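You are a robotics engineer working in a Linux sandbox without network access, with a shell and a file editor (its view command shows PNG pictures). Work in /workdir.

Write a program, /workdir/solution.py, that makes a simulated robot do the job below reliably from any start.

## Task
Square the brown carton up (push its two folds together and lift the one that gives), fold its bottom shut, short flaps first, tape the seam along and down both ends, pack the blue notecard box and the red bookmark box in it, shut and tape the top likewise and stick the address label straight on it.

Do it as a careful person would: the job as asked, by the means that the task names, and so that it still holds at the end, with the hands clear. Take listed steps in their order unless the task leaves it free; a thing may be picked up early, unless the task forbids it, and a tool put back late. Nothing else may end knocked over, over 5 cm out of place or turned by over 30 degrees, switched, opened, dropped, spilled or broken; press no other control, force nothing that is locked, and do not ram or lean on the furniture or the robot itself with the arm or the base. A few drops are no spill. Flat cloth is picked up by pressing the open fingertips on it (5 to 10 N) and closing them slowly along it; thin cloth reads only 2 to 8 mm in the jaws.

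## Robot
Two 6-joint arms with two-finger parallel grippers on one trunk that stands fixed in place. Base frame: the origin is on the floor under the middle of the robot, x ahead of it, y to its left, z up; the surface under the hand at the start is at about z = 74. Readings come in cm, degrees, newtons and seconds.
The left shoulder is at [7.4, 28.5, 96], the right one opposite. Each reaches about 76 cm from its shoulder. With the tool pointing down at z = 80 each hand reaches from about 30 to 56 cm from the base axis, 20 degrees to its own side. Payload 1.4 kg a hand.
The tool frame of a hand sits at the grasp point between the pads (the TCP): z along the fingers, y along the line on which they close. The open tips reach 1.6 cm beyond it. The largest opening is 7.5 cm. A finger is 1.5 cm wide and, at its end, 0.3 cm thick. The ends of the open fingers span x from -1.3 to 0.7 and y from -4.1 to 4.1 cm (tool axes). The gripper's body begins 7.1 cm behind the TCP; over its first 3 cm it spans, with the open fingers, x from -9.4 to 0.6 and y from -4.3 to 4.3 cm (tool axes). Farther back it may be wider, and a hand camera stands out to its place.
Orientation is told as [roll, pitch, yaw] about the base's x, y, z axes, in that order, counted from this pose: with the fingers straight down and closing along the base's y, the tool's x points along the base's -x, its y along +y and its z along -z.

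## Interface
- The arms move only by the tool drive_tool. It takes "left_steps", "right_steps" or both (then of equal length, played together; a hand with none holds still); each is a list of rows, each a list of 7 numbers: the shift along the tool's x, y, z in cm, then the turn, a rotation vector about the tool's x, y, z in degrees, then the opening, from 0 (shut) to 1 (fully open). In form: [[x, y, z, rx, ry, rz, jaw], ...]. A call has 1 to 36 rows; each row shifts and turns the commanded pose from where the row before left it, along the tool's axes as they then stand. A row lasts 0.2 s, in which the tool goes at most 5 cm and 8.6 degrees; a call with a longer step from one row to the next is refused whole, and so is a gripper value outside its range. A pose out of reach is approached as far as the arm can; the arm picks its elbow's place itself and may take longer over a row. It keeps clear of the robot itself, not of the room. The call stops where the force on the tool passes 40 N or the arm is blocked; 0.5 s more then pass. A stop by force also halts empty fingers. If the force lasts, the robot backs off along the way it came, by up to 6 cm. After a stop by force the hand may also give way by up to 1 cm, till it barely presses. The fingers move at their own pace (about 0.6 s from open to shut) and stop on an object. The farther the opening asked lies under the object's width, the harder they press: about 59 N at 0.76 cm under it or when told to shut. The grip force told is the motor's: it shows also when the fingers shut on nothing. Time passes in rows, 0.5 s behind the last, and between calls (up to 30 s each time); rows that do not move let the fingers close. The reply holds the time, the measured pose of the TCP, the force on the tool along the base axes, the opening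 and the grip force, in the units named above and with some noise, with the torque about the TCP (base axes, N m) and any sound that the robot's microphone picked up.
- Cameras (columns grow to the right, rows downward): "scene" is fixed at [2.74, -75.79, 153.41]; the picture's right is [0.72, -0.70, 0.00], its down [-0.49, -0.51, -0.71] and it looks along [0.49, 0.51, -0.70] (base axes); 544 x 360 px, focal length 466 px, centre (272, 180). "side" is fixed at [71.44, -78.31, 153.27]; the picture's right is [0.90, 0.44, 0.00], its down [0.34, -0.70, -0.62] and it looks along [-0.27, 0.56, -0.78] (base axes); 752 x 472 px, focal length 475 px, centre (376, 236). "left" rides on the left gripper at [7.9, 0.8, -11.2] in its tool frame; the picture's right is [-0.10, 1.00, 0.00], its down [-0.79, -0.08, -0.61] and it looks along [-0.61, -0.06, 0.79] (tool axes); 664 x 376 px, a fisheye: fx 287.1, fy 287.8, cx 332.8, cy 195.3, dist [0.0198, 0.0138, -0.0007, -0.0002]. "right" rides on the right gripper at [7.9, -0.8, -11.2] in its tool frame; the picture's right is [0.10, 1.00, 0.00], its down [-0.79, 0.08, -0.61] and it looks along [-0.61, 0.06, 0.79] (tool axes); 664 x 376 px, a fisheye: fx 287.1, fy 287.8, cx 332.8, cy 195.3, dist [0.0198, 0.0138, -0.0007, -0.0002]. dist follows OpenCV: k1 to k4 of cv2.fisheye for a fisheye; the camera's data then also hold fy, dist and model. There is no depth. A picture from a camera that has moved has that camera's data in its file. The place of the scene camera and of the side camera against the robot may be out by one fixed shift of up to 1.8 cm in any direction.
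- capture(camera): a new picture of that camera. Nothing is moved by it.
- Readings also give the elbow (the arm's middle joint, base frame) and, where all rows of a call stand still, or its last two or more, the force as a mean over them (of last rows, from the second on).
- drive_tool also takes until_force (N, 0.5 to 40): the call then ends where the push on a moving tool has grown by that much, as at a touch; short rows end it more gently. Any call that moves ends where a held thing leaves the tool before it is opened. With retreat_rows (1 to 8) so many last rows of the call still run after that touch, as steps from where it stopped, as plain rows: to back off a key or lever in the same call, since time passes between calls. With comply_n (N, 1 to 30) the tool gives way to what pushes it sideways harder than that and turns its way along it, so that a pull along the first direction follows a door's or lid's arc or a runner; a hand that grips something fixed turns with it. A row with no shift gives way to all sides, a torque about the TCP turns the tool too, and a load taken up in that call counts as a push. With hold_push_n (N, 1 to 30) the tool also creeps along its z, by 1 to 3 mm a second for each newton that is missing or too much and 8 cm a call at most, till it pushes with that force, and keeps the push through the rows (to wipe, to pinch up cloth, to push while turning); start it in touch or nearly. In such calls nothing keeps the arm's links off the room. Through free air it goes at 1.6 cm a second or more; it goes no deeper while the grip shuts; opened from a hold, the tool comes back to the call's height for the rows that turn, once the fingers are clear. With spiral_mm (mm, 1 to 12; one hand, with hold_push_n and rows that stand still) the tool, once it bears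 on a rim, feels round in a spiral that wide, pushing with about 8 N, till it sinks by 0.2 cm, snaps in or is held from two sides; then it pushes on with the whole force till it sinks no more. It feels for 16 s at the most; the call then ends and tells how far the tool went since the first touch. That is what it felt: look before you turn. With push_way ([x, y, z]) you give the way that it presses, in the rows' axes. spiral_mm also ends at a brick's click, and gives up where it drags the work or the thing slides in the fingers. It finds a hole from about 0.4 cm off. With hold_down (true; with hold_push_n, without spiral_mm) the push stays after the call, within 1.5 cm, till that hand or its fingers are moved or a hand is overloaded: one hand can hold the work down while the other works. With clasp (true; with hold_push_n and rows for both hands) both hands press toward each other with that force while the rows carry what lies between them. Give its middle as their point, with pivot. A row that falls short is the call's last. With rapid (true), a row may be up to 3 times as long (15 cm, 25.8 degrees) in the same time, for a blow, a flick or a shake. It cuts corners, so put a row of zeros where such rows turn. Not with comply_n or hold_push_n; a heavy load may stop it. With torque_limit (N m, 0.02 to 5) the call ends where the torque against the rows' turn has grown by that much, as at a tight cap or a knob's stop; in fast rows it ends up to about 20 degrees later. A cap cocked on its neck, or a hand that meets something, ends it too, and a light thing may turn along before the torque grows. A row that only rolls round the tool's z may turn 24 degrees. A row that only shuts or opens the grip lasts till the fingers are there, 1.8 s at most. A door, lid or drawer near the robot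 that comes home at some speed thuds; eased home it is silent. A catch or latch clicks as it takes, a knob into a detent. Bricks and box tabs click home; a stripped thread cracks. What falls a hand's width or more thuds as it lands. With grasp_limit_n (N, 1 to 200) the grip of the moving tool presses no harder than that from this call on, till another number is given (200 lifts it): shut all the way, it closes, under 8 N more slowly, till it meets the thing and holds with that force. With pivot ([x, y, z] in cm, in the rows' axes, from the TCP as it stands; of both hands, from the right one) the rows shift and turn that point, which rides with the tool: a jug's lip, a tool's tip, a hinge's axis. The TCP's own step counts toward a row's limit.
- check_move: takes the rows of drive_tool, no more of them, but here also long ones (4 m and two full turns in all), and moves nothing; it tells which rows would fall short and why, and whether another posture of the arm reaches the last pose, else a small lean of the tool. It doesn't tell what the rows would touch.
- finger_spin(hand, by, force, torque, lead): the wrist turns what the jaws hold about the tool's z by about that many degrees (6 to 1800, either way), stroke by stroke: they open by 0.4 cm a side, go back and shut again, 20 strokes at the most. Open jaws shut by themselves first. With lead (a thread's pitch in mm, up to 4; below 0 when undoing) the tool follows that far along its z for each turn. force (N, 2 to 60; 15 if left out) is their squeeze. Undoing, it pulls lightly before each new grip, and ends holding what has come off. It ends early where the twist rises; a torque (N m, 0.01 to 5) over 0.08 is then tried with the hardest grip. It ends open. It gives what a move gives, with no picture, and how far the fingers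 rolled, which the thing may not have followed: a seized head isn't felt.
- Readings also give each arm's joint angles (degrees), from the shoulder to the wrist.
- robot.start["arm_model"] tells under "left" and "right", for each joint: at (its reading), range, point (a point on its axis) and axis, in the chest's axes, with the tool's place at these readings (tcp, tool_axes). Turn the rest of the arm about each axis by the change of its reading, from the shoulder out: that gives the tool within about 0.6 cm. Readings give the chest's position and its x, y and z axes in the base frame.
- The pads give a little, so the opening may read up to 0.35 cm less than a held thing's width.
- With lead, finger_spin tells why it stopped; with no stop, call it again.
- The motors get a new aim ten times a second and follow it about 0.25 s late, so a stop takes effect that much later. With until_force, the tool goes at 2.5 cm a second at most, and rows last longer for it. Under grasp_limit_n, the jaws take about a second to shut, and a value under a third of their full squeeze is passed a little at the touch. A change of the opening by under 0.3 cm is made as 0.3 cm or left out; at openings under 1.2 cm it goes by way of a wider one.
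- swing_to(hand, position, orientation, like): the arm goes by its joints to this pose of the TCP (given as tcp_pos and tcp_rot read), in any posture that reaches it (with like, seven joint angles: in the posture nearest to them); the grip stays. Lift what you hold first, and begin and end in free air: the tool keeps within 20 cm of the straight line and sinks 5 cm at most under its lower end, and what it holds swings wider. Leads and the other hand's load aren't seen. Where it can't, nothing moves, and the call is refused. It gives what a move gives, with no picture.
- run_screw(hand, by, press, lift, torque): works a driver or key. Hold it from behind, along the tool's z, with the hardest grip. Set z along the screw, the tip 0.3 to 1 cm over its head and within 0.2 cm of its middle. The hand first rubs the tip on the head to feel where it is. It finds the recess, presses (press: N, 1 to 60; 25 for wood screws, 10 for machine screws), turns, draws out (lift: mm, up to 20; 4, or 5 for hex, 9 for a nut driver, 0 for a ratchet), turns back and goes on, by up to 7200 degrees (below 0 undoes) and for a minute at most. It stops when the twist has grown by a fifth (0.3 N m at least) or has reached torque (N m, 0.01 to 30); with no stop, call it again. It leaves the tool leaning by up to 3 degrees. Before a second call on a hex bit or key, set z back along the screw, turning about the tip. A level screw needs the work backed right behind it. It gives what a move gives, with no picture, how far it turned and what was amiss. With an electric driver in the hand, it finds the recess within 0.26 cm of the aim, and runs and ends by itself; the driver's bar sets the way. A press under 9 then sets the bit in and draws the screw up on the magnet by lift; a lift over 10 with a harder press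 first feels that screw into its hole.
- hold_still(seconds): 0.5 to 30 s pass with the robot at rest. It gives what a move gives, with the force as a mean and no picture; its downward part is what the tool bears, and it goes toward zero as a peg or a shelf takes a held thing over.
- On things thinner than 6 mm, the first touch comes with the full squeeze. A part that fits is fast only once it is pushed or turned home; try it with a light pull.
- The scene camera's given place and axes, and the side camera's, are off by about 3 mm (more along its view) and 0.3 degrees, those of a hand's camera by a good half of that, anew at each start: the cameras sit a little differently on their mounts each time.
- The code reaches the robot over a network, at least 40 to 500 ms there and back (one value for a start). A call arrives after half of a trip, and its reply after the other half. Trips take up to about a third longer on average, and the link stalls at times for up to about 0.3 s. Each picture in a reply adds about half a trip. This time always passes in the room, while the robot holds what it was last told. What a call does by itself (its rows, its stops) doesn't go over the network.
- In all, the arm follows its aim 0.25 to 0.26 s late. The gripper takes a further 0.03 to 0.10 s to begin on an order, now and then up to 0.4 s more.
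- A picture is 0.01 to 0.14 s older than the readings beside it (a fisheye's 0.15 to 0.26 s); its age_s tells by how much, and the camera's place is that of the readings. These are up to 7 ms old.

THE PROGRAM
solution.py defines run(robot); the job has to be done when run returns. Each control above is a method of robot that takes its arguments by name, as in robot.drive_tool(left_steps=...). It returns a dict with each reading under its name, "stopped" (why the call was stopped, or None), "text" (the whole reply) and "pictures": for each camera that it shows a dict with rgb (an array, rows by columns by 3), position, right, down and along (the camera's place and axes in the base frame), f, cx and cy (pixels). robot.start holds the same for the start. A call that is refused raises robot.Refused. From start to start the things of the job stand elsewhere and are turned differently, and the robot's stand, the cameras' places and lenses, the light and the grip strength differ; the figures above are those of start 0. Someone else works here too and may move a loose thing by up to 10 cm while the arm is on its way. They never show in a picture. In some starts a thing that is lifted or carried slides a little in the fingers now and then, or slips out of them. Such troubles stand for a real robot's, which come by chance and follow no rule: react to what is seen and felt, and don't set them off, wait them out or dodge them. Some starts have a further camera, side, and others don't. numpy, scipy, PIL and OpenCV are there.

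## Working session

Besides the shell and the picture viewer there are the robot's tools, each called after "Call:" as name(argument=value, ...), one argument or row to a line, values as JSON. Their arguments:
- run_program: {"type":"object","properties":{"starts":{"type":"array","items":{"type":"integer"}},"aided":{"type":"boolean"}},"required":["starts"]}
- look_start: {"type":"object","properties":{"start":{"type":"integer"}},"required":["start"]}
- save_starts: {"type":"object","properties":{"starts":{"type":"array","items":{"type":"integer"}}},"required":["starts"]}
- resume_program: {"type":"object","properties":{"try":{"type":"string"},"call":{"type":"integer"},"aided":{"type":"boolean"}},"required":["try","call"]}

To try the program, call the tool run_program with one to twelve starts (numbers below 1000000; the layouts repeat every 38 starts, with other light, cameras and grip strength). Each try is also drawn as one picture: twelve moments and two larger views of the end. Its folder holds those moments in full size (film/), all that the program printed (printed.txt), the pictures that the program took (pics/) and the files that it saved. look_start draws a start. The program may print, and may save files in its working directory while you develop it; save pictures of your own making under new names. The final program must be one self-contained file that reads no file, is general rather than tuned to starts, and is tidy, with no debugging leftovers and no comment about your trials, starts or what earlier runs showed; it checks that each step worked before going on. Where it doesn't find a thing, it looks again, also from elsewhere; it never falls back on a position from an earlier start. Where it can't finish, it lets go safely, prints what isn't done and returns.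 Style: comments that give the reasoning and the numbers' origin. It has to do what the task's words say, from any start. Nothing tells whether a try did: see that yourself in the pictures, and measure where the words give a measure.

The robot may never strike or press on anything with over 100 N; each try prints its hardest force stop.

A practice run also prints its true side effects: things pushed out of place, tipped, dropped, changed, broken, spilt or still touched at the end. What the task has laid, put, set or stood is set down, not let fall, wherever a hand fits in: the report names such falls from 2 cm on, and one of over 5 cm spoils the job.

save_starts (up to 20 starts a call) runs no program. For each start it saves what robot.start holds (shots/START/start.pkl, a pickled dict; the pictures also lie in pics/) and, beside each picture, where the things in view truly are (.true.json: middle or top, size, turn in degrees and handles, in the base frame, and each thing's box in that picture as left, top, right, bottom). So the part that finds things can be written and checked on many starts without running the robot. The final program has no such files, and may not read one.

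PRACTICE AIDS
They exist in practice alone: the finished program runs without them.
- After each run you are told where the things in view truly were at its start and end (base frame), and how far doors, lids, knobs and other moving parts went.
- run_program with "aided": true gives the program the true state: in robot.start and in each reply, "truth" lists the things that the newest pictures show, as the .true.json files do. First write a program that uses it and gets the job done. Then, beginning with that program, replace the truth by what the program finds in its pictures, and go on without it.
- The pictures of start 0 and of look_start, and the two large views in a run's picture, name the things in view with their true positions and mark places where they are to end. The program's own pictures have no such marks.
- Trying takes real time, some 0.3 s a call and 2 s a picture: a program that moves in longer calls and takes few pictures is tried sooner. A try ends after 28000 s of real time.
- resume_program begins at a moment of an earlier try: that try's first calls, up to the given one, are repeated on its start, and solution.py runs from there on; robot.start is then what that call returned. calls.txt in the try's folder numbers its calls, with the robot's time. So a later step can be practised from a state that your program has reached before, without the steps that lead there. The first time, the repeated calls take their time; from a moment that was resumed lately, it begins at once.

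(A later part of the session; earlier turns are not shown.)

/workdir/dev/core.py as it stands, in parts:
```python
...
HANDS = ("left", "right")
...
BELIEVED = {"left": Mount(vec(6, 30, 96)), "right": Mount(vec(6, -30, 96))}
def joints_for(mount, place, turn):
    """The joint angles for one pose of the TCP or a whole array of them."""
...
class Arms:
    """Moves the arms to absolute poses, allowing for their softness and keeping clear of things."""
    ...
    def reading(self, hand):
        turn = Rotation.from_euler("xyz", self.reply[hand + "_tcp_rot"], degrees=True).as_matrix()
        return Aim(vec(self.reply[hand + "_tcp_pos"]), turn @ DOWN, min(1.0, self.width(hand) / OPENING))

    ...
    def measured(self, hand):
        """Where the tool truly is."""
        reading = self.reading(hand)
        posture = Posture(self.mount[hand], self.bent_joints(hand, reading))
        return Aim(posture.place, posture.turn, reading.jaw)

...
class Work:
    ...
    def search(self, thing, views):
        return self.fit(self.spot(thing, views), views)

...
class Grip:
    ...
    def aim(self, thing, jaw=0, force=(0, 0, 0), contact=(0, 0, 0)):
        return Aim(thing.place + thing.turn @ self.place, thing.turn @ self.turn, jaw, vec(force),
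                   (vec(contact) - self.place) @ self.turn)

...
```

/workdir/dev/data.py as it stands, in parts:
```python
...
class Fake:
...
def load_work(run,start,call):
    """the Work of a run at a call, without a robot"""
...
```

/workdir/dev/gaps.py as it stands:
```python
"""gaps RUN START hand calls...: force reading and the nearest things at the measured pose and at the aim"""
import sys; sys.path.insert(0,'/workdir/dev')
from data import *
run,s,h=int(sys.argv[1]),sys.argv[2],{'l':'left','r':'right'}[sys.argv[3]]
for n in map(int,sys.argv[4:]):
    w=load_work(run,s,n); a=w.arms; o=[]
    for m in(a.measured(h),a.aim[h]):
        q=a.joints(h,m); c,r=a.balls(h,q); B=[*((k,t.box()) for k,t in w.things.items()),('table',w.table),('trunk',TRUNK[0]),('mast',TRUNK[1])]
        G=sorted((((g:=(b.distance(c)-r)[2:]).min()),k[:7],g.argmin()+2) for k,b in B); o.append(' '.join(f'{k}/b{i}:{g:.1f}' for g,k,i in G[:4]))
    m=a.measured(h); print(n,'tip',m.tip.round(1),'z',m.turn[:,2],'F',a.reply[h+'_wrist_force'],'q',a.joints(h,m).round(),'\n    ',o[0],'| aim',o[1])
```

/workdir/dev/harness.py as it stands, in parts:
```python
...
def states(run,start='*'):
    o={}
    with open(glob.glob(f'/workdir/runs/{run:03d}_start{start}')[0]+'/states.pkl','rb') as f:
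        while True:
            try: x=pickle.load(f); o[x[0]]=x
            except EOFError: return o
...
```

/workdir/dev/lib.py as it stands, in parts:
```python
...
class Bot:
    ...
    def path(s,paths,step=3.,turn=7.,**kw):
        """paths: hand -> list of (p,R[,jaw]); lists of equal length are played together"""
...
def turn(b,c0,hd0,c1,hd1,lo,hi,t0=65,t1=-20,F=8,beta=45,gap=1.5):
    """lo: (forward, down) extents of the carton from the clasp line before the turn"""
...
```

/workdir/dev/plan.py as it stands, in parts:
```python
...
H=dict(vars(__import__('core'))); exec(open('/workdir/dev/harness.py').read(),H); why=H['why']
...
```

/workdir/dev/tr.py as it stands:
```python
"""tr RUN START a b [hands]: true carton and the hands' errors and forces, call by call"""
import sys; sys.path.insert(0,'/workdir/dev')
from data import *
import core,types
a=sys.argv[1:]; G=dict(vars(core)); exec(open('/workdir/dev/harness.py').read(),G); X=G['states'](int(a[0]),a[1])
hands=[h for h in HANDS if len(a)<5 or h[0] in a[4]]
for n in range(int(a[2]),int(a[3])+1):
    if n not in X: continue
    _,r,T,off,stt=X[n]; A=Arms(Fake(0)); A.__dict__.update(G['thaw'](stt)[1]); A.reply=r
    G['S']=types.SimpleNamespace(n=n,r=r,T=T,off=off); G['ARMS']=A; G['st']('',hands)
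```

```bash
cd /workdir && ./lq 113 | cut -c1-220; ./lg 113:184 | head -14; python3 dev/tr.py 113 184 92 150 | cut -c1-175 | awk '{k=$2$3$4$5$6$7$8; if(k!=q) print; q=k}'
```

```text
--- 113_start165
> label [0.2 3.6 5.0] turn0.2
--- 113_start181
 #156 SHORT left (row 2: the arm would meet the other arm; short by 0.6 cm and 1.0 degrees)
 #264 STOP row 18 (right hand): the held thing left the tool
Trying again: row 18 (right hand): the held thing left the tool
> label [0.1 3.6 5.0] turn0
--- 113_start184
Trying again: the carton does not stand
Looking again: there is no room to raise the carton
Trying again: the carton does not stand
Looking again: there is no room to raise the carton
Trying again: the carton is not as it should be
Looking again: there is no room to raise the carton
Trying again: the carton is not as it should be
Looking again: there is no room to raise the carton
Trying again: the carton is not as it should be
Looking again: there is no room to raise the carton
Trying again: the carton is not as it should be
Looking again: there is no room to raise the carton
Not done 4 standing it bottom up: the carton is not as it should be #295
> label [-7.4 24.1 1.2] turn86.3
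--- 113_start190
 #125 SHORT right (row 12: the arm would meet the robot's body; short by 0.7 cm and 4.0 degrees)
 #126 SHORT right (row 1: the arm would meet the robot's body; short by 0.7 cm and 2.0 degrees)
 #132 SHORT right (row 27: the arm would meet the robot's body; short by 0.3 cm and 2.0 degrees)
 #133 SHORT right (row 1: the arm would meet the robot's body; short by 1.0 cm and 4.0 degrees)
 #297 STOP row 7 (right hand): the held thing left the tool
Trying again: row 7 (right hand): the held thing left the tool
> label [0 3.2 5.0] turn1.0
--- 113_start203
> label [0.9 3.9 5.0] turn-0.7
--- 113_start222
> label [0.1 3.6 5.0] turn0.8
--- 113_start184
offset [-0.2 0.3 0]
 =0@56 =1@74 =2@92
 #139 seen [37.8 -12.5 81.2] hd100 c78 [0 0 0 0] m0.88 | [37.7 -12.4 81.5] hd99 sh79
 =3@139
 #157 seen [29.8 -7.7 81.4] hd179 c94 [0 0 0 0] m0.78 | [29.0 -7.9 80.4] hd91 sh72 B:-1,0,0,-12 T:1,-0,1,-0
Trying again: the carton does not stand
Looking again: there is no room to raise the carton
 #180 seen [29.2 -8.2 81.4] hd-176 c88 [0 0 0 0] m0.71 | [28.9 -7.9 80.3] hd91 sh72 B:-1,0,1,-12 T:1,-0,1,-0
Trying again: the carton does not stand
Looking again: there is no room to raise the carton
Trying again: the carton is not as it should be
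Looking again: there is no room to raise the carton
Trying again: the carton is not as it should be
#92  c[47.7 -29.5 74.6] hd105 dz0.02 th0 sh2 B:0,-0,0,0 T:0,-0,0,0 L e[0.0 -0.1 -0.3] F[-0.3 0.2 1.5] w7.3 R e[-0.2 0.1 -0.5] F[-0.3 0.0 1.1] w5.3
#101  c[41.3 -26.2 74.6] hd104 dz0.02 th0 sh2 B:0,-0,0,0 T:0,-0,0,0 L e[0.1 -0.2 -0.3] F[-0.3 0.2 1.4] w7.3 R e[0.5 -0.0 0.2] F[-2.7 1.5 -6.5] w0.0
#102  c[40.8 -26.0 74.6] hd104 dz0.02 th0 sh2 B:0,-0,0,0 T:0,-0,0,0 L e[0.1 -0.2 -0.3] F[-0.3 0.2 1.4] w7.3 R e[0.5 0.2 0.2] F[-2.8 1.2 -6.5] w0.0
#113  c[39.4 -18.5 74.6] hd101 dz0.02 th0 sh2 B:0,-0,0,0 T:0,-0,0,0 L e[0.2 -0.2 0.1] F[-0.4 3.1 -6.1] w0.0 R e[0.4 -0.0 0.2] F[-0.5 3.0 -7.3] w0.0
#114  c[39.3 -18.4 74.6] hd101 dz0.02 th0 sh2 B:0,-0,0,0 T:0,-0,0,0 L e[0.4 -0.4 0.1] F[-0.6 3.3 -5.9] w0.0 R e[0.7 -0.0 0.3] F[-1.1 2.9 -6.5] w0.0
#125  c[39.3 -18.2 74.6] hd101 dz0.02 th0 sh2 B:0,-0,0,0 T:0,-0,0,0 L e[0.1 0.1 -0.0] F[2.1 -12.1 -3.2] w0.0 R e[0.4 -0.5 0.2] F[-2.4 12.7 -3.2] w0.9
#126  c[37.9 -10.8 81.8] hd101 dz0.01 th0 sh93 B:0,-0,0,0 T:0,-0,0,0 L e[0.1 0.2 -0.0] F[0.2 -2.4 -3.1] w0.0 R e[-0.0 0.1 -0.2] F[-0.4 0.5 -5.0] w1.0
#127  c[37.8 -10.3 81.5] hd101 dz-0.00 th0 sh97 B:0,-0,0,0 T:0,-0,0,0 L e[-0.0 -0.2 -0.2] F[-0.1 1.6 1.6] w0.0 R e[-0.1 0.2 -0.3] F[-0.4 -0.4 -5.6] w1.0
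#129  c[37.2 -9.4 81.5] hd99 dz-0.00 th0 sh103 B:0,-0,0,0 T:0,-0,0,0 L e[0.2 -0.2 0.1] F[-0.5 0.4 -0.7] w0.0 R e[0.1 0.1 0.0] F[-0.3 -0.3 0.2] w1.0
#130  c[37.7 -12.3 81.5] hd99 dz0.00 th0 sh80 B:0,-0,0,0 T:0,-0,0,0 L e[0.2 -0.2 0.1] F[-0.5 0.4 -0.6] w0.0 R e[0.0 0.2 -0.3] F[-0.5 -1.5 1.7] w1.0
#131  c[37.7 -12.4 81.5] hd99 dz0.00 th0 sh79 B:0,-0,0,0 T:0,-0,0,0 L e[0.0 0.0 0.1] F[0.0 -0.5 -0.5] w0.0 R e[0.0 0.2 -0.3] F[-0.5 -1.5 1.7] w1.0
#144  c[37.3 -12.6 81.7] hd97 dz-0.05 th1 sh62 B:0,-0,0,-30 T:-0,-0,0,0 L e[0.4 -1.4 2.8] F[-1.6 1.9 -2.3] w0.3 R e[0.2 0.2 0.0] F[-0.5 -0.5 -0.1] w1.0
#145  c[46.8 -16.4 91.8] hd132 dz-0.10 th74 sh70 B:0,-0,0,-24 T:0,-0,1,-3 L e[0.2 -1.1 5.3] F[4.4 -4.1 -5.6] w0.3 R e[0.2 0.2 0.0] F[-0.5 -0.5 -0.1] w1.0
#146  c[46.7 -16.7 91.4] hd131 dz-0.05 th73 sh70 B:0,-0,0,-25 T:0,-0,1,-3 L e[0.9 -2.1 7.7] F[4.5 -3.7 -7.3] w0.3 R e[0.2 0.2 0.0] F[-0.5 -0.5 -0.1] w1.0
#147  c[47.3 -16.7 89.9] hd128 dz-0.01 th66 sh71 B:-1,-0,0,-16 T:4,-0,1,-1 L e[0.2 -2.5 5.0] F[1.6 1.1 -4.6] w3.8 R e[0.2 0.2 0.0] F[-0.5 -0.5 0.0] w1.0
#148  c[44.9 -14.3 91.8] hd121 dz-0.22 th68 sh71 B:-1,-0,0,-16 T:4,-0,1,-1 L e[0.2 -1.0 0.9] F[-0.9 2.3 0.1] w3.8 R e[0.2 0.2 0.0] F[-0.5 -0.5 0.0] w1.0
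#149  c[29.1 -7.9 80.4] hd91 dz0.00 th-14 sh73 B:-1,0,0,-12 T:1,-0,1,-0 L e[0.3 -0.2 0.1] F[-0.4 0.0 0.1] w3.8 R e[0.2 0.2 0.0] F[-0.5 -0.5 0.0] w1.0
#150  c[29.0 -7.9 80.4] hd91 dz0.00 th-14 sh73 B:-1,0,0,-12 T:1,-0,1,-0 L e[0.3 -0.2 0.1] F[-0.4 0.1 0.1] w3.8 R e[0.2 0.2 0.0] F[-0.5 -0.5 0.0] w1.0
```

```bash
cd /workdir && python3 dev/tr.py 113 184 140 149 l | cut -c1-140; python3 dev/gaps.py 113 184 l 141 142 143 144 145 146; python3 dev/tr.py 113 222 138 150 l | cut -c1-140; cat > /tmp/a.py <<'E'
import sys; sys.path.insert(0,'/workdir/dev')
from plan import *
for st in ('184','222'):
  for n in range(140,148):
    w=load_work(113,st,n); a=w.arms; r=a.reply
    print(st,n,r.get('t'),'cmd q',joints_for(BELIEVED['left'],a.command['left'].place,a.command['left'].turn).round(),'read q',joints_for(BELIEVED['left'],a.reading('left').place,a.reading('left').turn).round(),[(k,v) for k,v in r.items() if 'reach' in k])
E
python3 /tmp/a.py
```

```text
#140  c[37.7 -12.4 81.5] hd99 dz0.00 th0 sh79 B:0,-0,0,0 T:0,-0,0,0 L e[0.0 0.0 0.2] F[0.0 -0.5 -0.6] w0.0
#141  c[37.7 -12.4 81.5] hd99 dz0.00 th0 sh79 B:0,-0,0,0 T:0,-0,0,0 L e[0.3 -0.2 0.0] F[-2.7 2.9 1.7] w3.8
#142  c[37.7 -12.4 81.5] hd99 dz0.00 th0 sh79 B:0,-0,0,0 T:0,-0,0,0 L e[0.3 -0.2 0.0] F[-2.9 2.9 1.8] w3.8
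#143  c[37.7 -12.4 81.5] hd99 dz0.00 th0 sh79 B:0,-0,0,0 T:0,-0,0,0 L e[0.1 -0.2 0.3] F[-0.3 0.2 -0.0] w3.8
#144  c[37.3 -12.6 81.7] hd97 dz-0.05 th1 sh62 B:0,-0,0,-30 T:-0,-0,0,0 L e[0.4 -1.4 2.8] F[-1.6 1.9 -2.3] w0.3
#145  c[46.8 -16.4 91.8] hd132 dz-0.10 th74 sh70 B:0,-0,0,-24 T:0,-0,1,-3 L e[0.2 -1.1 5.3] F[4.4 -4.1 -5.6] w0.3
#146  c[46.7 -16.7 91.4] hd131 dz-0.05 th73 sh70 B:0,-0,0,-25 T:0,-0,1,-3 L e[0.9 -2.1 7.7] F[4.5 -3.7 -7.3] w0.3
#147  c[47.3 -16.7 89.9] hd128 dz-0.01 th66 sh71 B:-1,-0,0,-16 T:4,-0,1,-1 L e[0.2 -2.5 5.0] F[1.6 1.1 -4.6] w3.8
#148  c[44.9 -14.3 91.8] hd121 dz-0.22 th68 sh71 B:-1,-0,0,-16 T:4,-0,1,-1 L e[0.2 -1.0 0.9] F[-0.9 2.3 0.1] w3.8
#149  c[29.1 -7.9 80.4] hd91 dz0.00 th-14 sh73 B:-1,0,0,-12 T:1,-0,1,-0 L e[0.3 -0.2 0.1] F[-0.4 0.0 0.1] w3.8
141 tip [ 23.  -13.   89.9] z [ 0.59 -0.73 -0.36] F [-0.8, -1.8, 0.8] q [-83.  17. 135. -38.  30.  41.] 
     trunk/b30:0.6 carton/b38:3.0 mast/b8:7.2 table/b32:18.3 | aim trunk/b30:0.6 carton/b38:3.1 mast/b8:7.1 table/b32:18.5
142 tip [ 23.  -11.8  89.8] z [ 0.61 -0.72 -0.33] F [0.1, -0.7, 0.6] q [-84.  17. 138. -42.  32.  45.] 
     trunk/b30:0.1 carton/b38:2.9 mast/b9:6.9 table/b32:18.1 | aim trunk/b30:-0.0 carton/b38:3.1 mast/b9:6.7 table/b32:18.3
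143 tip [ 27.7 -10.9  88.6] z [ 0.61 -0.72 -0.33] F [-0.5, 0.5, -0.2] q [-76.  21. 140. -49.  24.  48.] 
     carton/b32:-1.6 trunk/b20:1.8 mast/b7:10.4 table/b32:14.4 | aim carton/b32:-1.6 trunk/b20:1.5 mast/b7:10.4 table/b32:14.2
144 tip [ 28.  -12.1  91.1] z [ 0.61 -0.75 -0.25] F [0.2, -2.5, 3.4] q [-76.  20. 139. -53.  24.  52.] 
     carton/b32:2.1 trunk/b20:3.2 mast/b7:10.4 table/b17:16.9 | aim carton/b32:-0.7 trunk/b20:1.5 mast/b7:10.4 table/b32:15.1
145 tip [ 49.3  -9.7 103.7] z [ 0.53 -0.7  -0.47] F [-2.1, 1.3, 8.0] q [-39.  27.  77.  16. -12.  -4.] 
     carton/b17:12.8 label/b17:20.6 mast/b2:20.7 trunk/b2:21.4 | aim carton/b17:9.7 label/b38:16.1 label f/b38:16.8 mast/b2:20.9
146 tip [ 50.  -10.7 103.5] z [ 0.55 -0.73 -0.4 ] F [-2.7, -0.6, 8.7] q [-39.  27.  81.   7. -13.  -5.] 
     carton/b17:11.3 label/b17:18.9 mast/b2:20.7 label f/b17:21.1 | aim carton/b38:7.2 label/b38:13.6 label f/b38:14.3 trunk/b2:20.8
#138  c[37.7 -12.0 81.8] hd99 dz0.01 th0 sh93 B:0,-0,0,0 T:0,-0,0,0 L e[0.0 0.1 0.1] F[0.4 -2.6 -3.5] w0.0
#139  c[37.7 -11.5 81.6] hd99 dz0.00 th0 sh96 B:0,-0,0,0 T:0,-0,0,0 L e[-0.2 -0.2 -0.1] F[0.2 1.2 1.1] w0.0
#140  c[37.6 -11.5 81.6] hd99 dz0.00 th0 sh96 B:0,-0,0,0 T:0,-0,0,0 L e[0.3 -0.2 -0.0] F[-0.6 0.5 0.4] w0.0
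#141  c[37.5 -10.2 81.5] hd99 dz0.00 th0 sh100 B:0,-0,0,0 T:0,-0,0,0 L e[0.2 -0.2 -0.0] F[-0.6 0.5 0.4] w0.0
#142  c[37.9 -12.6 81.5] hd99 dz0.00 th0 sh81 B:0,-0,0,0 T:0,-0,0,0 L e[0.2 -0.2 -0.0] F[-0.6 0.5 0.4] w0.0
#143  c[37.9 -12.6 81.5] hd99 dz0.00 th0 sh81 B:0,-0,0,0 T:0,-0,0,0 L e[0.1 0.0 0.1] F[-0.1 -0.3 -0.4] w0.0
#144  c[37.9 -12.6 81.5] hd99 dz0.00 th0 sh81 B:0,-0,0,0 T:0,-0,0,0 L e[0.1 0.0 0.1] F[-0.1 -0.4 -0.4] w0.0
#145  c[37.9 -12.6 81.5] hd99 dz0.00 th0 sh81 B:0,-0,0,0 T:0,-0,0,0 L e[0.1 0.0 0.1] F[-0.1 -0.4 -0.4] w0.0
#146  c[37.9 -12.6 81.5] hd99 dz0.00 th0 sh81 B:0,-0,0,0 T:0,-0,0,0 L e[0.1 0.0 0.2] F[-0.1 -0.4 -0.5] w0.0
#147  c[37.9 -12.6 81.5] hd99 dz0.00 th0 sh81 B:0,-0,0,0 T:0,-0,0,0 L e[0.1 0.0 0.2] F[-0.1 -0.4 -0.5] w0.0
#148  c[37.9 -12.6 81.5] hd99 dz0.00 th0 sh81 B:0,-0,0,0 T:0,-0,0,0 L e[0.1 0.0 0.2] F[-0.1 -0.4 -0.5] w0.0
#149  c[37.9 -12.6 81.5] hd99 dz0.00 th0 sh81 B:0,-0,0,0 T:0,-0,0,0 L e[0.1 0.0 0.2] F[-0.1 -0.4 -0.5] w0.0
#150  c[37.9 -12.6 81.5] hd99 dz0.00 th0 sh81 B:0,-0,0,0 T:0,-0,0,0 L e[0.1 0.0 0.2] F[-0.1 -0.4 -0.5] w0.0
184 140 280.8 cmd q [-35.  18.  77.  62. -23. -27.] read q [-35.  18.  76.  62. -22. -27.] []
184 141 288.7 cmd q [-84.  17. 135. -38.  30.  41.] read q [-83.  17. 135. -38.  30.  41.] []
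184 142 289.9 cmd q [-85.  17. 139. -44.  32.  45.] read q [-84.  17. 138. -43.  32.  45.] []
184 143 291.1 cmd q [-76.  21. 140. -50.  24.  49.] read q [-76.  20. 139. -49.  24.  48.] []
184 144 292.1 cmd q [-76.  21. 140. -50.  24.  49.] read q [-76.  20. 139. -53.  24.  52.] []
184 145 297.0 cmd q [-38.  29.  79.  15. -12.  -4.] read q [-39.  27.  77.  15. -12.  -4.] []
184 146 298.1 cmd q [-38.  30.  84.  10. -12.  -4.] read q [-39.  27.  81.   7. -13.  -5.] []
184 147 299.5 cmd q [-38.  30.  84.  11. -12.  -3.] read q [-39.  28.  82.   7. -13.  -5.] []
222 140 277.3 cmd q [ 50. -20. 125.  75.  -0.  -0.] read q [ 49. -20. 125.  75.  -0.  -1.] []
222 141 283.9 cmd q [ 50. -20. 125.  75.  -0.  -0.] read q [ 49. -20. 125.  75.  -0.  -1.] []
222 142 285.2 cmd q [ 50. -20. 125.  75.  -0.  -0.] read q [ 49. -20. 125.  75.  -0.  -1.] []
222 143 290.3 cmd q [-35.  20.  75.  62. -22. -28.] read q [-35.  20.  74.  62. -22. -28.] []
222 144 291.4 cmd q [-35.  20.  75.  62. -22. -28.] read q [-35.  20.  74.  62. -22. -27.] []
222 145 291.4 cmd q [-35.  20.  75.  62. -22. -28.] read q [-35.  20.  74.  62. -22. -27.] []
222 146 294.0 cmd q [-35.  20.  75.  62. -22. -28.] read q [-35.  20.  74.  62. -22. -27.] []
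222 147 295.1 cmd q [-35.  20.  75.  62. -22. -28.] read q [-35.  20.  74.  62. -22. -27.] []
```

```bash
cd /workdir && cat > dev/pinch.py <<'E'
"""every raising of the lying tube: pinch, hand's error and true carton at grip / raised / down / after"""
import sys; sys.path.insert(0,'/workdir/dev')
from plan import *
import re,types,io,contextlib
for d in sorted(sum((glob.glob(f'/workdir/runs/{int(r):03d}_start*') for r in sys.argv[1:]),[])):
    run,start=map(int,re.findall(r'(\d+)_start(\d+)',d)[0])
    if not os.path.exists(d+'/states.pkl'): continue
    S=H['states'](run,start); prev=None
    for n in sorted(S):
        if not any(0.05<S[n][1].get(h+'_grip_width',0)<0.9 for h in HANDS): prev=None; continue
        D=H['thaw'](S[n][4]); hs=[h for h in HANDS if D[1]['load'][h].weight==1.0]
        if not hs or prev: continue
        prev=1; h=hs[0]; o=[]
        for m in (n-1,n,n+1,n+3):
            _,r,T,off,stt=S[m]; A=Arms(Fake(0)); A.__dict__.update(H['thaw'](stt)[1]); A.reply=r
            H['S']=types.SimpleNamespace(n=m,r=r,T=T,off=off); H['ARMS']=A; b=io.StringIO()
            if m==n-1: z=A.aim[h].turn[:,2]
            with contextlib.redirect_stdout(b): H['st']('',[h])
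            s=b.getvalue(); g=re.search(r'th(\S+) sh(\S+) B:(\S+) T:(\S+)',s)
            fl=min(map(int,(g[3]+','+g[4]).split(','))) if g else 99
            o.append(f"e{(A.measured(h).place-A.aim[h].place)[2]:4.1f} th{g[1]:>3} sh{g[2]:>3} f{fl:3d}" if g else '?')
        print(run,f'{start:3d}',n,h[0],f'z{z[2]:.2f}',' | '.join(o))
E
python3 dev/pinch.py 106 107 109 113 2>&1 | sort -k5,5 -k4,4 | awk '{print}' | cut -c1-150
```

```text
106 101 162 l z-0.20 e 1.7 th  1 sh 70 f-16 | e 0.3 th 93 sh 72 f -4 | e 0.6 th 93 sh 72 f -4 | e-0.0 th 90 sh 72 f -4
106 101 368 l z-0.20 e 2.4 th-178 sh 88 f-14 | e 0.1 th-87 sh 88 f -4 | e 0.2 th-87 sh 88 f -4 | e-0.4 th-90 sh 88 f -4
106 104 189 l z-0.20 e 1.8 th  4 sh 57 f-14 | e 0.5 th 94 sh 71 f -4 | e 1.4 th 94 sh 71 f -4 | e 0.7 th 90 sh 71 f -4
106 108 182 l z-0.20 e 1.8 th  3 sh 81 f-12 | e 0.3 th 95 sh 81 f -2 | e-0.0 th 95 sh 81 f -2 | e-0.2 th 90 sh 81 f -2
106 108 387 l z-0.20 e 2.7 th-178 sh 89 f-14 | e 0.0 th-87 sh 89 f -4 | e 0.4 th-87 sh 89 f -4 | e-0.4 th-90 sh 89 f -3
106 110 134 l z-0.20 e 2.1 th  3 sh 76 f-12 | e 0.0 th 95 sh 76 f -2 | e 0.7 th 95 sh 76 f -2 | e 0.1 th 90 sh 76 f -2
106 110 340 l z-0.20 e 2.6 th-178 sh 88 f-15 | e 0.3 th-87 sh 88 f -4 | e 0.6 th-87 sh 88 f -4 | e 0.0 th-90 sh 88 f -4
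106 111 338 l z-0.20 e 2.5 th-178 sh 88 f-14 | e 0.1 th-86 sh 88 f -4 | e 0.3 th-87 sh 88 f -4 | e-0.3 th-90 sh 88 f -3
106 112 375 l z-0.20 e 3.1 th-176 sh 88 f-14 | e 0.0 th-86 sh 88 f -4 | e 0.4 th-86 sh 88 f -4 | e-0.3 th-90 sh 88 f -4
106 113 379 l z-0.20 e 2.4 th-178 sh 89 f-15 | e 0.3 th-87 sh 89 f -4 | e 0.4 th-87 sh 89 f -4 | e-0.1 th-90 sh 89 f -4
106 114 159 l z-0.20 e 2.3 th  2 sh 72 f-14 | e-0.4 th 93 sh 74 f -4 | e 0.3 th 93 sh 74 f -4 | e-0.1 th 90 sh 73 f -4
106 114 384 l z-0.20 e 2.5 th-179 sh 88 f-15 | e-0.0 th-86 sh 88 f -3 | e 0.5 th-87 sh 88 f -3 | e-0.3 th-90 sh 88 f -3
106 115 317 l z-0.20 e 2.7 th-178 sh 88 f-15 | e 0.1 th-87 sh 88 f -4 | e 0.5 th-87 sh 88 f -4 | e-0.2 th-90 sh 88 f -4
106 116 136 l z-0.20 e 2.1 th  3 sh 72 f-11 | e 0.4 th 95 sh 72 f -2 | e 0.4 th 95 sh 72 f -2 | e-0.2 th 90 sh 72 f -2
106 116 428 l z-0.20 e 2.6 th-179 sh 88 f-15 | e 0.3 th-86 sh 88 f -3 | e 0.8 th-87 sh 88 f -4 | e-0.2 th-90 sh 88 f -3
106 117 365 l z-0.20 e 2.6 th-179 sh 88 f-15 | e 0.1 th-87 sh 88 f -4 | e 0.3 th-87 sh 88 f -4 | e-0.3 th-90 sh 88 f -4
106 118 350 l z-0.20 e 2.7 th-178 sh 88 f-15 | e 0.5 th-86 sh 88 f -4 | e 0.7 th-87 sh 88 f -4 | e 0.3 th-90 sh 88 f -4
107 119 336 l z-0.20 e 2.5 th-179 sh 89 f-16 | e 0.4 th-86 sh 89 f -4 | e 0.7 th-87 sh 89 f -4 | e-0.1 th-90 sh 89 f -3
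107 120 338 l z-0.20 e 2.4 th-179 sh 88 f-16 | e 0.3 th-86 sh 88 f -3 | e 1.0 th-87 sh 88 f -3 | e-0.3 th-90 sh 88 f -3
107 121 148 l z-0.20 e 1.8 th  3 sh 64 f-14 | e-0.1 th 93 sh 72 f -4 | e 0.5 th 94 sh 72 f -4 | e 0.1 th 90 sh 72 f -3
107 121 354 l z-0.20 e 2.8 th-178 sh 89 f-14 | e 0.5 th-87 sh 89 f -4 | e 0.6 th-87 sh 89 f -4 | e 0.1 th-90 sh 89 f -4
107 122 335 l z-0.20 e 2.5 th-179 sh 87 f-15 | e 0.2 th-86 sh 87 f -3 | e 0.6 th-87 sh 87 f -3 | e-0.1 th-90 sh 87 f -3
107 123 356 l z-0.20 e 2.7 th-179 sh 88 f-15 | e 0.1 th-86 sh 88 f -4 | e 0.5 th-87 sh 88 f -4 | e-0.4 th-90 sh 88 f -3
107 124 336 l z-0.20 e 2.4 th-179 sh 88 f-15 | e 0.1 th-86 sh 88 f -3 | e 1.0 th-87 sh 88 f -3 | e-0.5 th-90 sh 88 f -3
107 125 337 l z-0.20 e 2.4 th-179 sh 88 f-15 | e 0.5 th-86 sh 88 f -4 | e 0.7 th-87 sh 88 f -4 | e 0.1 th-90 sh 88 f -4
107 126 134 l z-0.20 e 1.8 th  2 sh 68 f-14 | e 0.4 th 94 sh 72 f -4 | e 0.0 th 94 sh 72 f -4 | e-0.2 th 90 sh 72 f -4
107 126 338 l z-0.20 e 2.3 th-179 sh 88 f-15 | e 0.3 th-86 sh 88 f -4 | e 0.6 th-86 sh 88 f -4 | e 0.1 th-90 sh 88 f -4
107 127 410 l z-0.20 e 2.6 th-178 sh 88 f-15 | e 0.1 th-87 sh 88 f -4 | e 0.3 th-87 sh 88 f -4 | e-0.2 th-90 sh 88 f -4
107 128 134 l z-0.20 e 1.9 th  3 sh 69 f-13 | e 0.5 th 94 sh 72 f -3 | e 0.5 th 94 sh 72 f -3 | e-0.2 th 90 sh 72 f -3
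107 128 339 l z-0.20 e 2.8 th-177 sh 88 f-14 | e 0.1 th-87 sh 88 f -4 | e 0.3 th-87 sh 88 f -4 | e-0.4 th-90 sh 88 f -4
107 129 133 l z-0.20 e 1.9 th  3 sh 71 f-12 | e 0.5 th 95 sh 72 f -3 | e 0.6 th 95 sh 72 f -3 | e 0.1 th 90 sh 72 f -2
107 129 338 l z-0.20 e 2.3 th-179 sh 88 f-15 | e 0.2 th-86 sh 88 f -3 | e 0.8 th-86 sh 88 f -3 | e-0.2 th-90 sh 88 f -3
107 130 357 l z-0.20 e 2.7 th-179 sh 88 f-15 | e 0.3 th-87 sh 88 f -4 | e 0.5 th-87 sh 88 f -4 | e-0.2 th-90 sh 88 f -4
109 131 337 l z-0.20 e 2.6 th-179 sh 88 f-15 | e 0.3 th-86 sh 88 f -4 | e 0.7 th-86 sh 88 f -4 | e-0.0 th-90 sh 88 f -3
109 132 337 l z-0.20 e 2.7 th-178 sh 88 f-14 | e 0.0 th-86 sh 88 f -4 | e 0.7 th-87 sh 88 f -4 | e-0.5 th-90 sh 88 f -3
109 133 134 l z-0.20 e 2.4 th  3 sh 72 f-12 | e 0.5 th 94 sh 72 f -4 | e 1.2 th 94 sh 72 f -4 | e-0.0 th 90 sh 72 f -3
109 133 338 l z-0.20 e 2.8 th-178 sh 88 f-15 | e 0.3 th-86 sh 88 f -3 | e 1.0 th-86 sh 88 f -3 | e-0.1 th-90 sh 88 f -3
109 134 367 l z-0.20 e 2.4 th-179 sh 88 f-15 | e 0.2 th-85 sh 88 f -3 | e 0.5 th-85 sh 88 f -3 | e-0.4 th-90 sh 88 f -3
109 135 116 l z-0.20 e 2.2 th  3 sh 75 f-12 | e 0.5 th 95 sh 75 f -2 | e 0.6 th 95 sh 75 f -2 | e 0.1 th 90 sh 75 f -2
109 135 319 l z-0.20 e 2.5 th-179 sh 89 f-16 | e 0.2 th-86 sh 89 f -4 | e 0.4 th-87 sh 89 f -4 | e-0.6 th-90 sh 89 f -3
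109 136 152 l z-0.20 e 2.0 th  4 sh 71 f-12 | e 0.7 th 94 sh 72 f -3 | e 0.7 th 94 sh 72 f -3 | e 0.3 th 90 sh 72 f -3
109 136 357 l z-0.20 e 2.6 th-178 sh 88 f-15 | e 0.6 th-86 sh 88 f -3 | e 0.9 th-86 sh 88 f -3 | e-0.1 th-90 sh 88 f -3
109 137 349 l z-0.20 e 2.5 th-179 sh 88 f-16 | e 0.5 th-87 sh 88 f -4 | e 0.8 th-87 sh 88 f -4 | e-0.1 th-90 sh 88 f -3
109 138 186 l z-0.20 e 2.2 th  2 sh 71 f-13 | e 0.4 th 94 sh 72 f -3 | e 0.9 th 94 sh 72 f -3 | e-0.2 th 90 sh 72 f -2
109 139 151 l z-0.20 e 2.2 th  2 sh 72 f-15 | e 0.6 th 93 sh 74 f -4 | e 0.6 th 93 sh 74 f -4 | e 0.1 th 90 sh 74 f -4
109 139 356 l z-0.20 e 2.6 th-178 sh 89 f-14 | e 0.3 th-87 sh 89 f -4 | e 0.5 th-87 sh 89 f -4 | e-0.4 th-90 sh 89 f -4
109 140 339 l z-0.20 e 2.8 th-177 sh 88 f-13 | e 0.3 th-87 sh 88 f -4 | e 0.5 th-87 sh 88 f -4 | e-0.1 th-90 sh 88 f -4
109 141 380 l z-0.20 e 2.6 th-178 sh 89 f-14 | e 0.3 th-86 sh 89 f -3 | e 0.6 th-86 sh 89 f -3 | e-0.1 th-90 sh 89 f -3
109 142 356 l z-0.20 e 2.5 th-179 sh 88 f-15 | e 0.2 th-86 sh 88 f -4 | e 0.7 th-87 sh 88 f -4 | e-0.4 th-90 sh 88 f -3
113 165 391 l z-0.20 e 2.5 th-179 sh 89 f-15 | e 0.0 th-86 sh 89 f -4 | e 0.5 th-87 sh 89 f -4 | e-0.4 th-90 sh 89 f -3
113 181 442 l z-0.20 e 2.7 th-178 sh 88 f-13 | e 0.4 th-86 sh 88 f -3 | e 0.8 th-86 sh 88 f -3 | e-0.0 th-90 sh 88 f -2
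113 190 176 l z-0.20 e 1.1 th  7 sh 36 f-25 | e-0.1 th 86 sh 68 f-12 | e 1.2 th 91 sh 68 f -6 | e 0.0 th 90 sh 70 f -6
113 190 457 l z-0.20 e 2.6 th-179 sh 88 f-15 | e 0.1 th-86 sh 88 f -4 | e 0.5 th-87 sh 88 f -4 | e-0.0 th-90 sh 88 f -4
113 203 370 l z-0.20 e 2.7 th-179 sh 89 f-15 | e 0.4 th-86 sh 89 f -4 | e 0.8 th-87 sh 89 f -4 | e-0.1 th-90 sh 89 f -3
113 222 362 l z-0.20 e 3.0 th-177 sh 88 f-14 | e 0.4 th-87 sh 88 f -4 | e 0.8 th-87 sh 88 f -4 | e-0.3 th-90 sh 88 f -3
106 104 430 l z-0.33 e 3.8 th-177 sh 88 f-26 | e-0.0 th-93 sh 88 f-11 | e 1.1 th-90 sh 88 f -6 | e-0.5 th-90 sh 88 f -6
106 111 133 l z-0.33 e 1.6 th  2 sh 54 f-30 | e 0.5 th 84 sh 71 f-13 | e 1.1 th 90 sh 70 f -8 | e-0.3 th 90 sh 70 f -8
106 112 173 l z-0.33 e 1.8 th  1 sh 55 f-31 | e 0.3 th 85 sh 71 f-13 | e 1.2 th 89 sh 70 f -8 | e 0.0 th 90 sh 70 f -9
106 113 175 l z-0.33 e 1.4 th  4 sh 50 f-27 | e 0.3 th 85 sh 71 f-12 | e 1.0 th 89 sh 70 f -8 | e-0.2 th 90 sh 71 f -8
106 115 115 l z-0.33 e 2.4 th  3 sh 64 f-24 | e 0.4 th 87 sh 71 f-11 | e 1.0 th 90 sh 71 f -8 | e 0.0 th 90 sh 71 f -8
106 117 161 l z-0.33 e 1.5 th  8 sh 46 f-24 | e 0.2 th 87 sh 71 f-10 | e 1.1 th 90 sh 70 f -7 | e 0.0 th 90 sh 70 f -7
106 118 145 l z-0.33 e 2.6 th  3 sh 66 f-25 | e 0.3 th 86 sh 71 f-11 | e 1.1 th 89 sh 71 f -8 | e 0.1 th 90 sh 71 f -8
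107 119 134 l z-0.33 e 2.6 th  3 sh 61 f-25 | e 0.4 th 86 sh 71 f-11 | e 0.9 th 88 sh 71 f -9 | e 0.1 th 90 sh 70 f -9
107 120 134 l z-0.33 e 2.3 th  2 sh 60 f-26 | e 0.4 th 86 sh 71 f-11 | e 1.2 th 90 sh 70 f -8 | e-0.0 th 90 sh 70 f -8
107 122 133 l z-0.33 e 1.9 th  4 sh 55 f-27 | e 0.5 th 85 sh 71 f-11 | e 1.1 th 90 sh 70 f -8 | e-0.1 th 90 sh 70 f -8
107 123 152 l z-0.33 e 2.4 th  2 sh 62 f-27 | e 0.3 th 86 sh 71 f-12 | e 1.0 th 89 sh 71 f -8 | e-0.2 th 90 sh 70 f -8
107 124 134 l z-0.33 e 2.5 th  2 sh 63 f-27 | e 0.3 th 86 sh 72 f-12 | e 1.1 th 88 sh 71 f -9 | e 0.2 th 90 sh 71 f -8
107 125 134 l z-0.33 e 2.3 th  2 sh 60 f-27 | e 0.4 th 85 sh 71 f-12 | e 1.2 th 89 sh 70 f -8 | e 0.2 th 90 sh 70 f -8
107 127 183 l z-0.33 e 3.2 th  3 sh 71 f-24 | e 0.4 th 87 sh 73 f-10 | e 1.0 th 89 sh 72 f -8 | e 0.0 th 90 sh 73 f -8
107 130 151 l z-0.33 e 2.8 th  2 sh 66 f-27 | e 0.4 th 86 sh 72 f-12 | e 1.1 th 88 sh 72 f -9 | e 0.1 th 90 sh 71 f -9
109 131 133 l z-0.33 e 2.5 th  3 sh 62 f-26 | e 0.6 th 87 sh 71 f-11 | e 1.0 th 89 sh 70 f -9 | e 0.2 th 90 sh 70 f -9
109 132 135 l z-0.33 e 2.1 th  5 sh 54 f-26 | e 0.4 th 86 sh 71 f-11 | e 1.1 th 89 sh 70 f -8 | e 0.1 th 90 sh 70 f -8
109 134 163 l z-0.33 e 2.6 th  2 sh 63 f-28 | e 0.5 th 86 sh 71 f-11 | e 1.0 th 88 sh 71 f -9 | e 0.2 th 90 sh 71 f -9
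109 137 146 l z-0.33 e 2.6 th  2 sh 61 f-28 | e 0.5 th 85 sh 71 f-12 | e 1.3 th 89 sh 71 f -8 | e 0.3 th 90 sh 70 f -8
109 140 134 l z-0.33 e 2.5 th  2 sh 61 f-29 | e 0.5 th 85 sh 71 f-12 | e 1.2 th 88 sh 70 f-10 | e 0.2 th 90 sh 70 f-10
109 141 177 l z-0.33 e 0.8 th  9 sh 36 f-24 | e-0.2 th 86 sh 71 f-11 | e 0.7 th 90 sh 70 f -7 | e-0.0 th 90 sh 70 f -7
109 142 133 l z-0.33 e 1.7 th  5 sh 51 f-28 | e 0.3 th 85 sh 71 f-12 | e 1.2 th 90 sh 70 f -8 | e 0.1 th 90 sh 70 f -8
113 165 169 l z-0.33 e 2.7 th  1 sh 71 f-28 | e 0.3 th 85 sh 73 f-12 | e 1.2 th 87 sh 72 f-10 | e-0.1 th 90 sh 72 f-10
113 181 159 l z-0.33 e 2.3 th  3 sh 54 f-30 | e 0.1 th 85 sh 71 f-13 | e 1.3 th 90 sh 70 f -8 | e 0.3 th 90 sh 70 f -9
113 184 145 l z-0.33 e 2.7 th  1 sh 62 f-30 | e 5.1 th 74 sh 70 f-24 | e 7.5 th 73 sh 70 f-25 | e 0.8 th 68 sh 71 f-16
113 203 144 l z-0.33 e 2.7 th  0 sh 62 f-31 | e 0.4 th 84 sh 71 f-14 | e 1.5 th 89 sh 71 f -8 | e 0.2 th 90 sh 71 f -9
113 222 157 l z-0.33 e 3.2 th  2 sh 65 f-29 | e 0.7 th 85 sh 72 f-12 | e 1.1 th 89 sh 71 f -8 | e 0.2 th 90 sh 71 f -8
```

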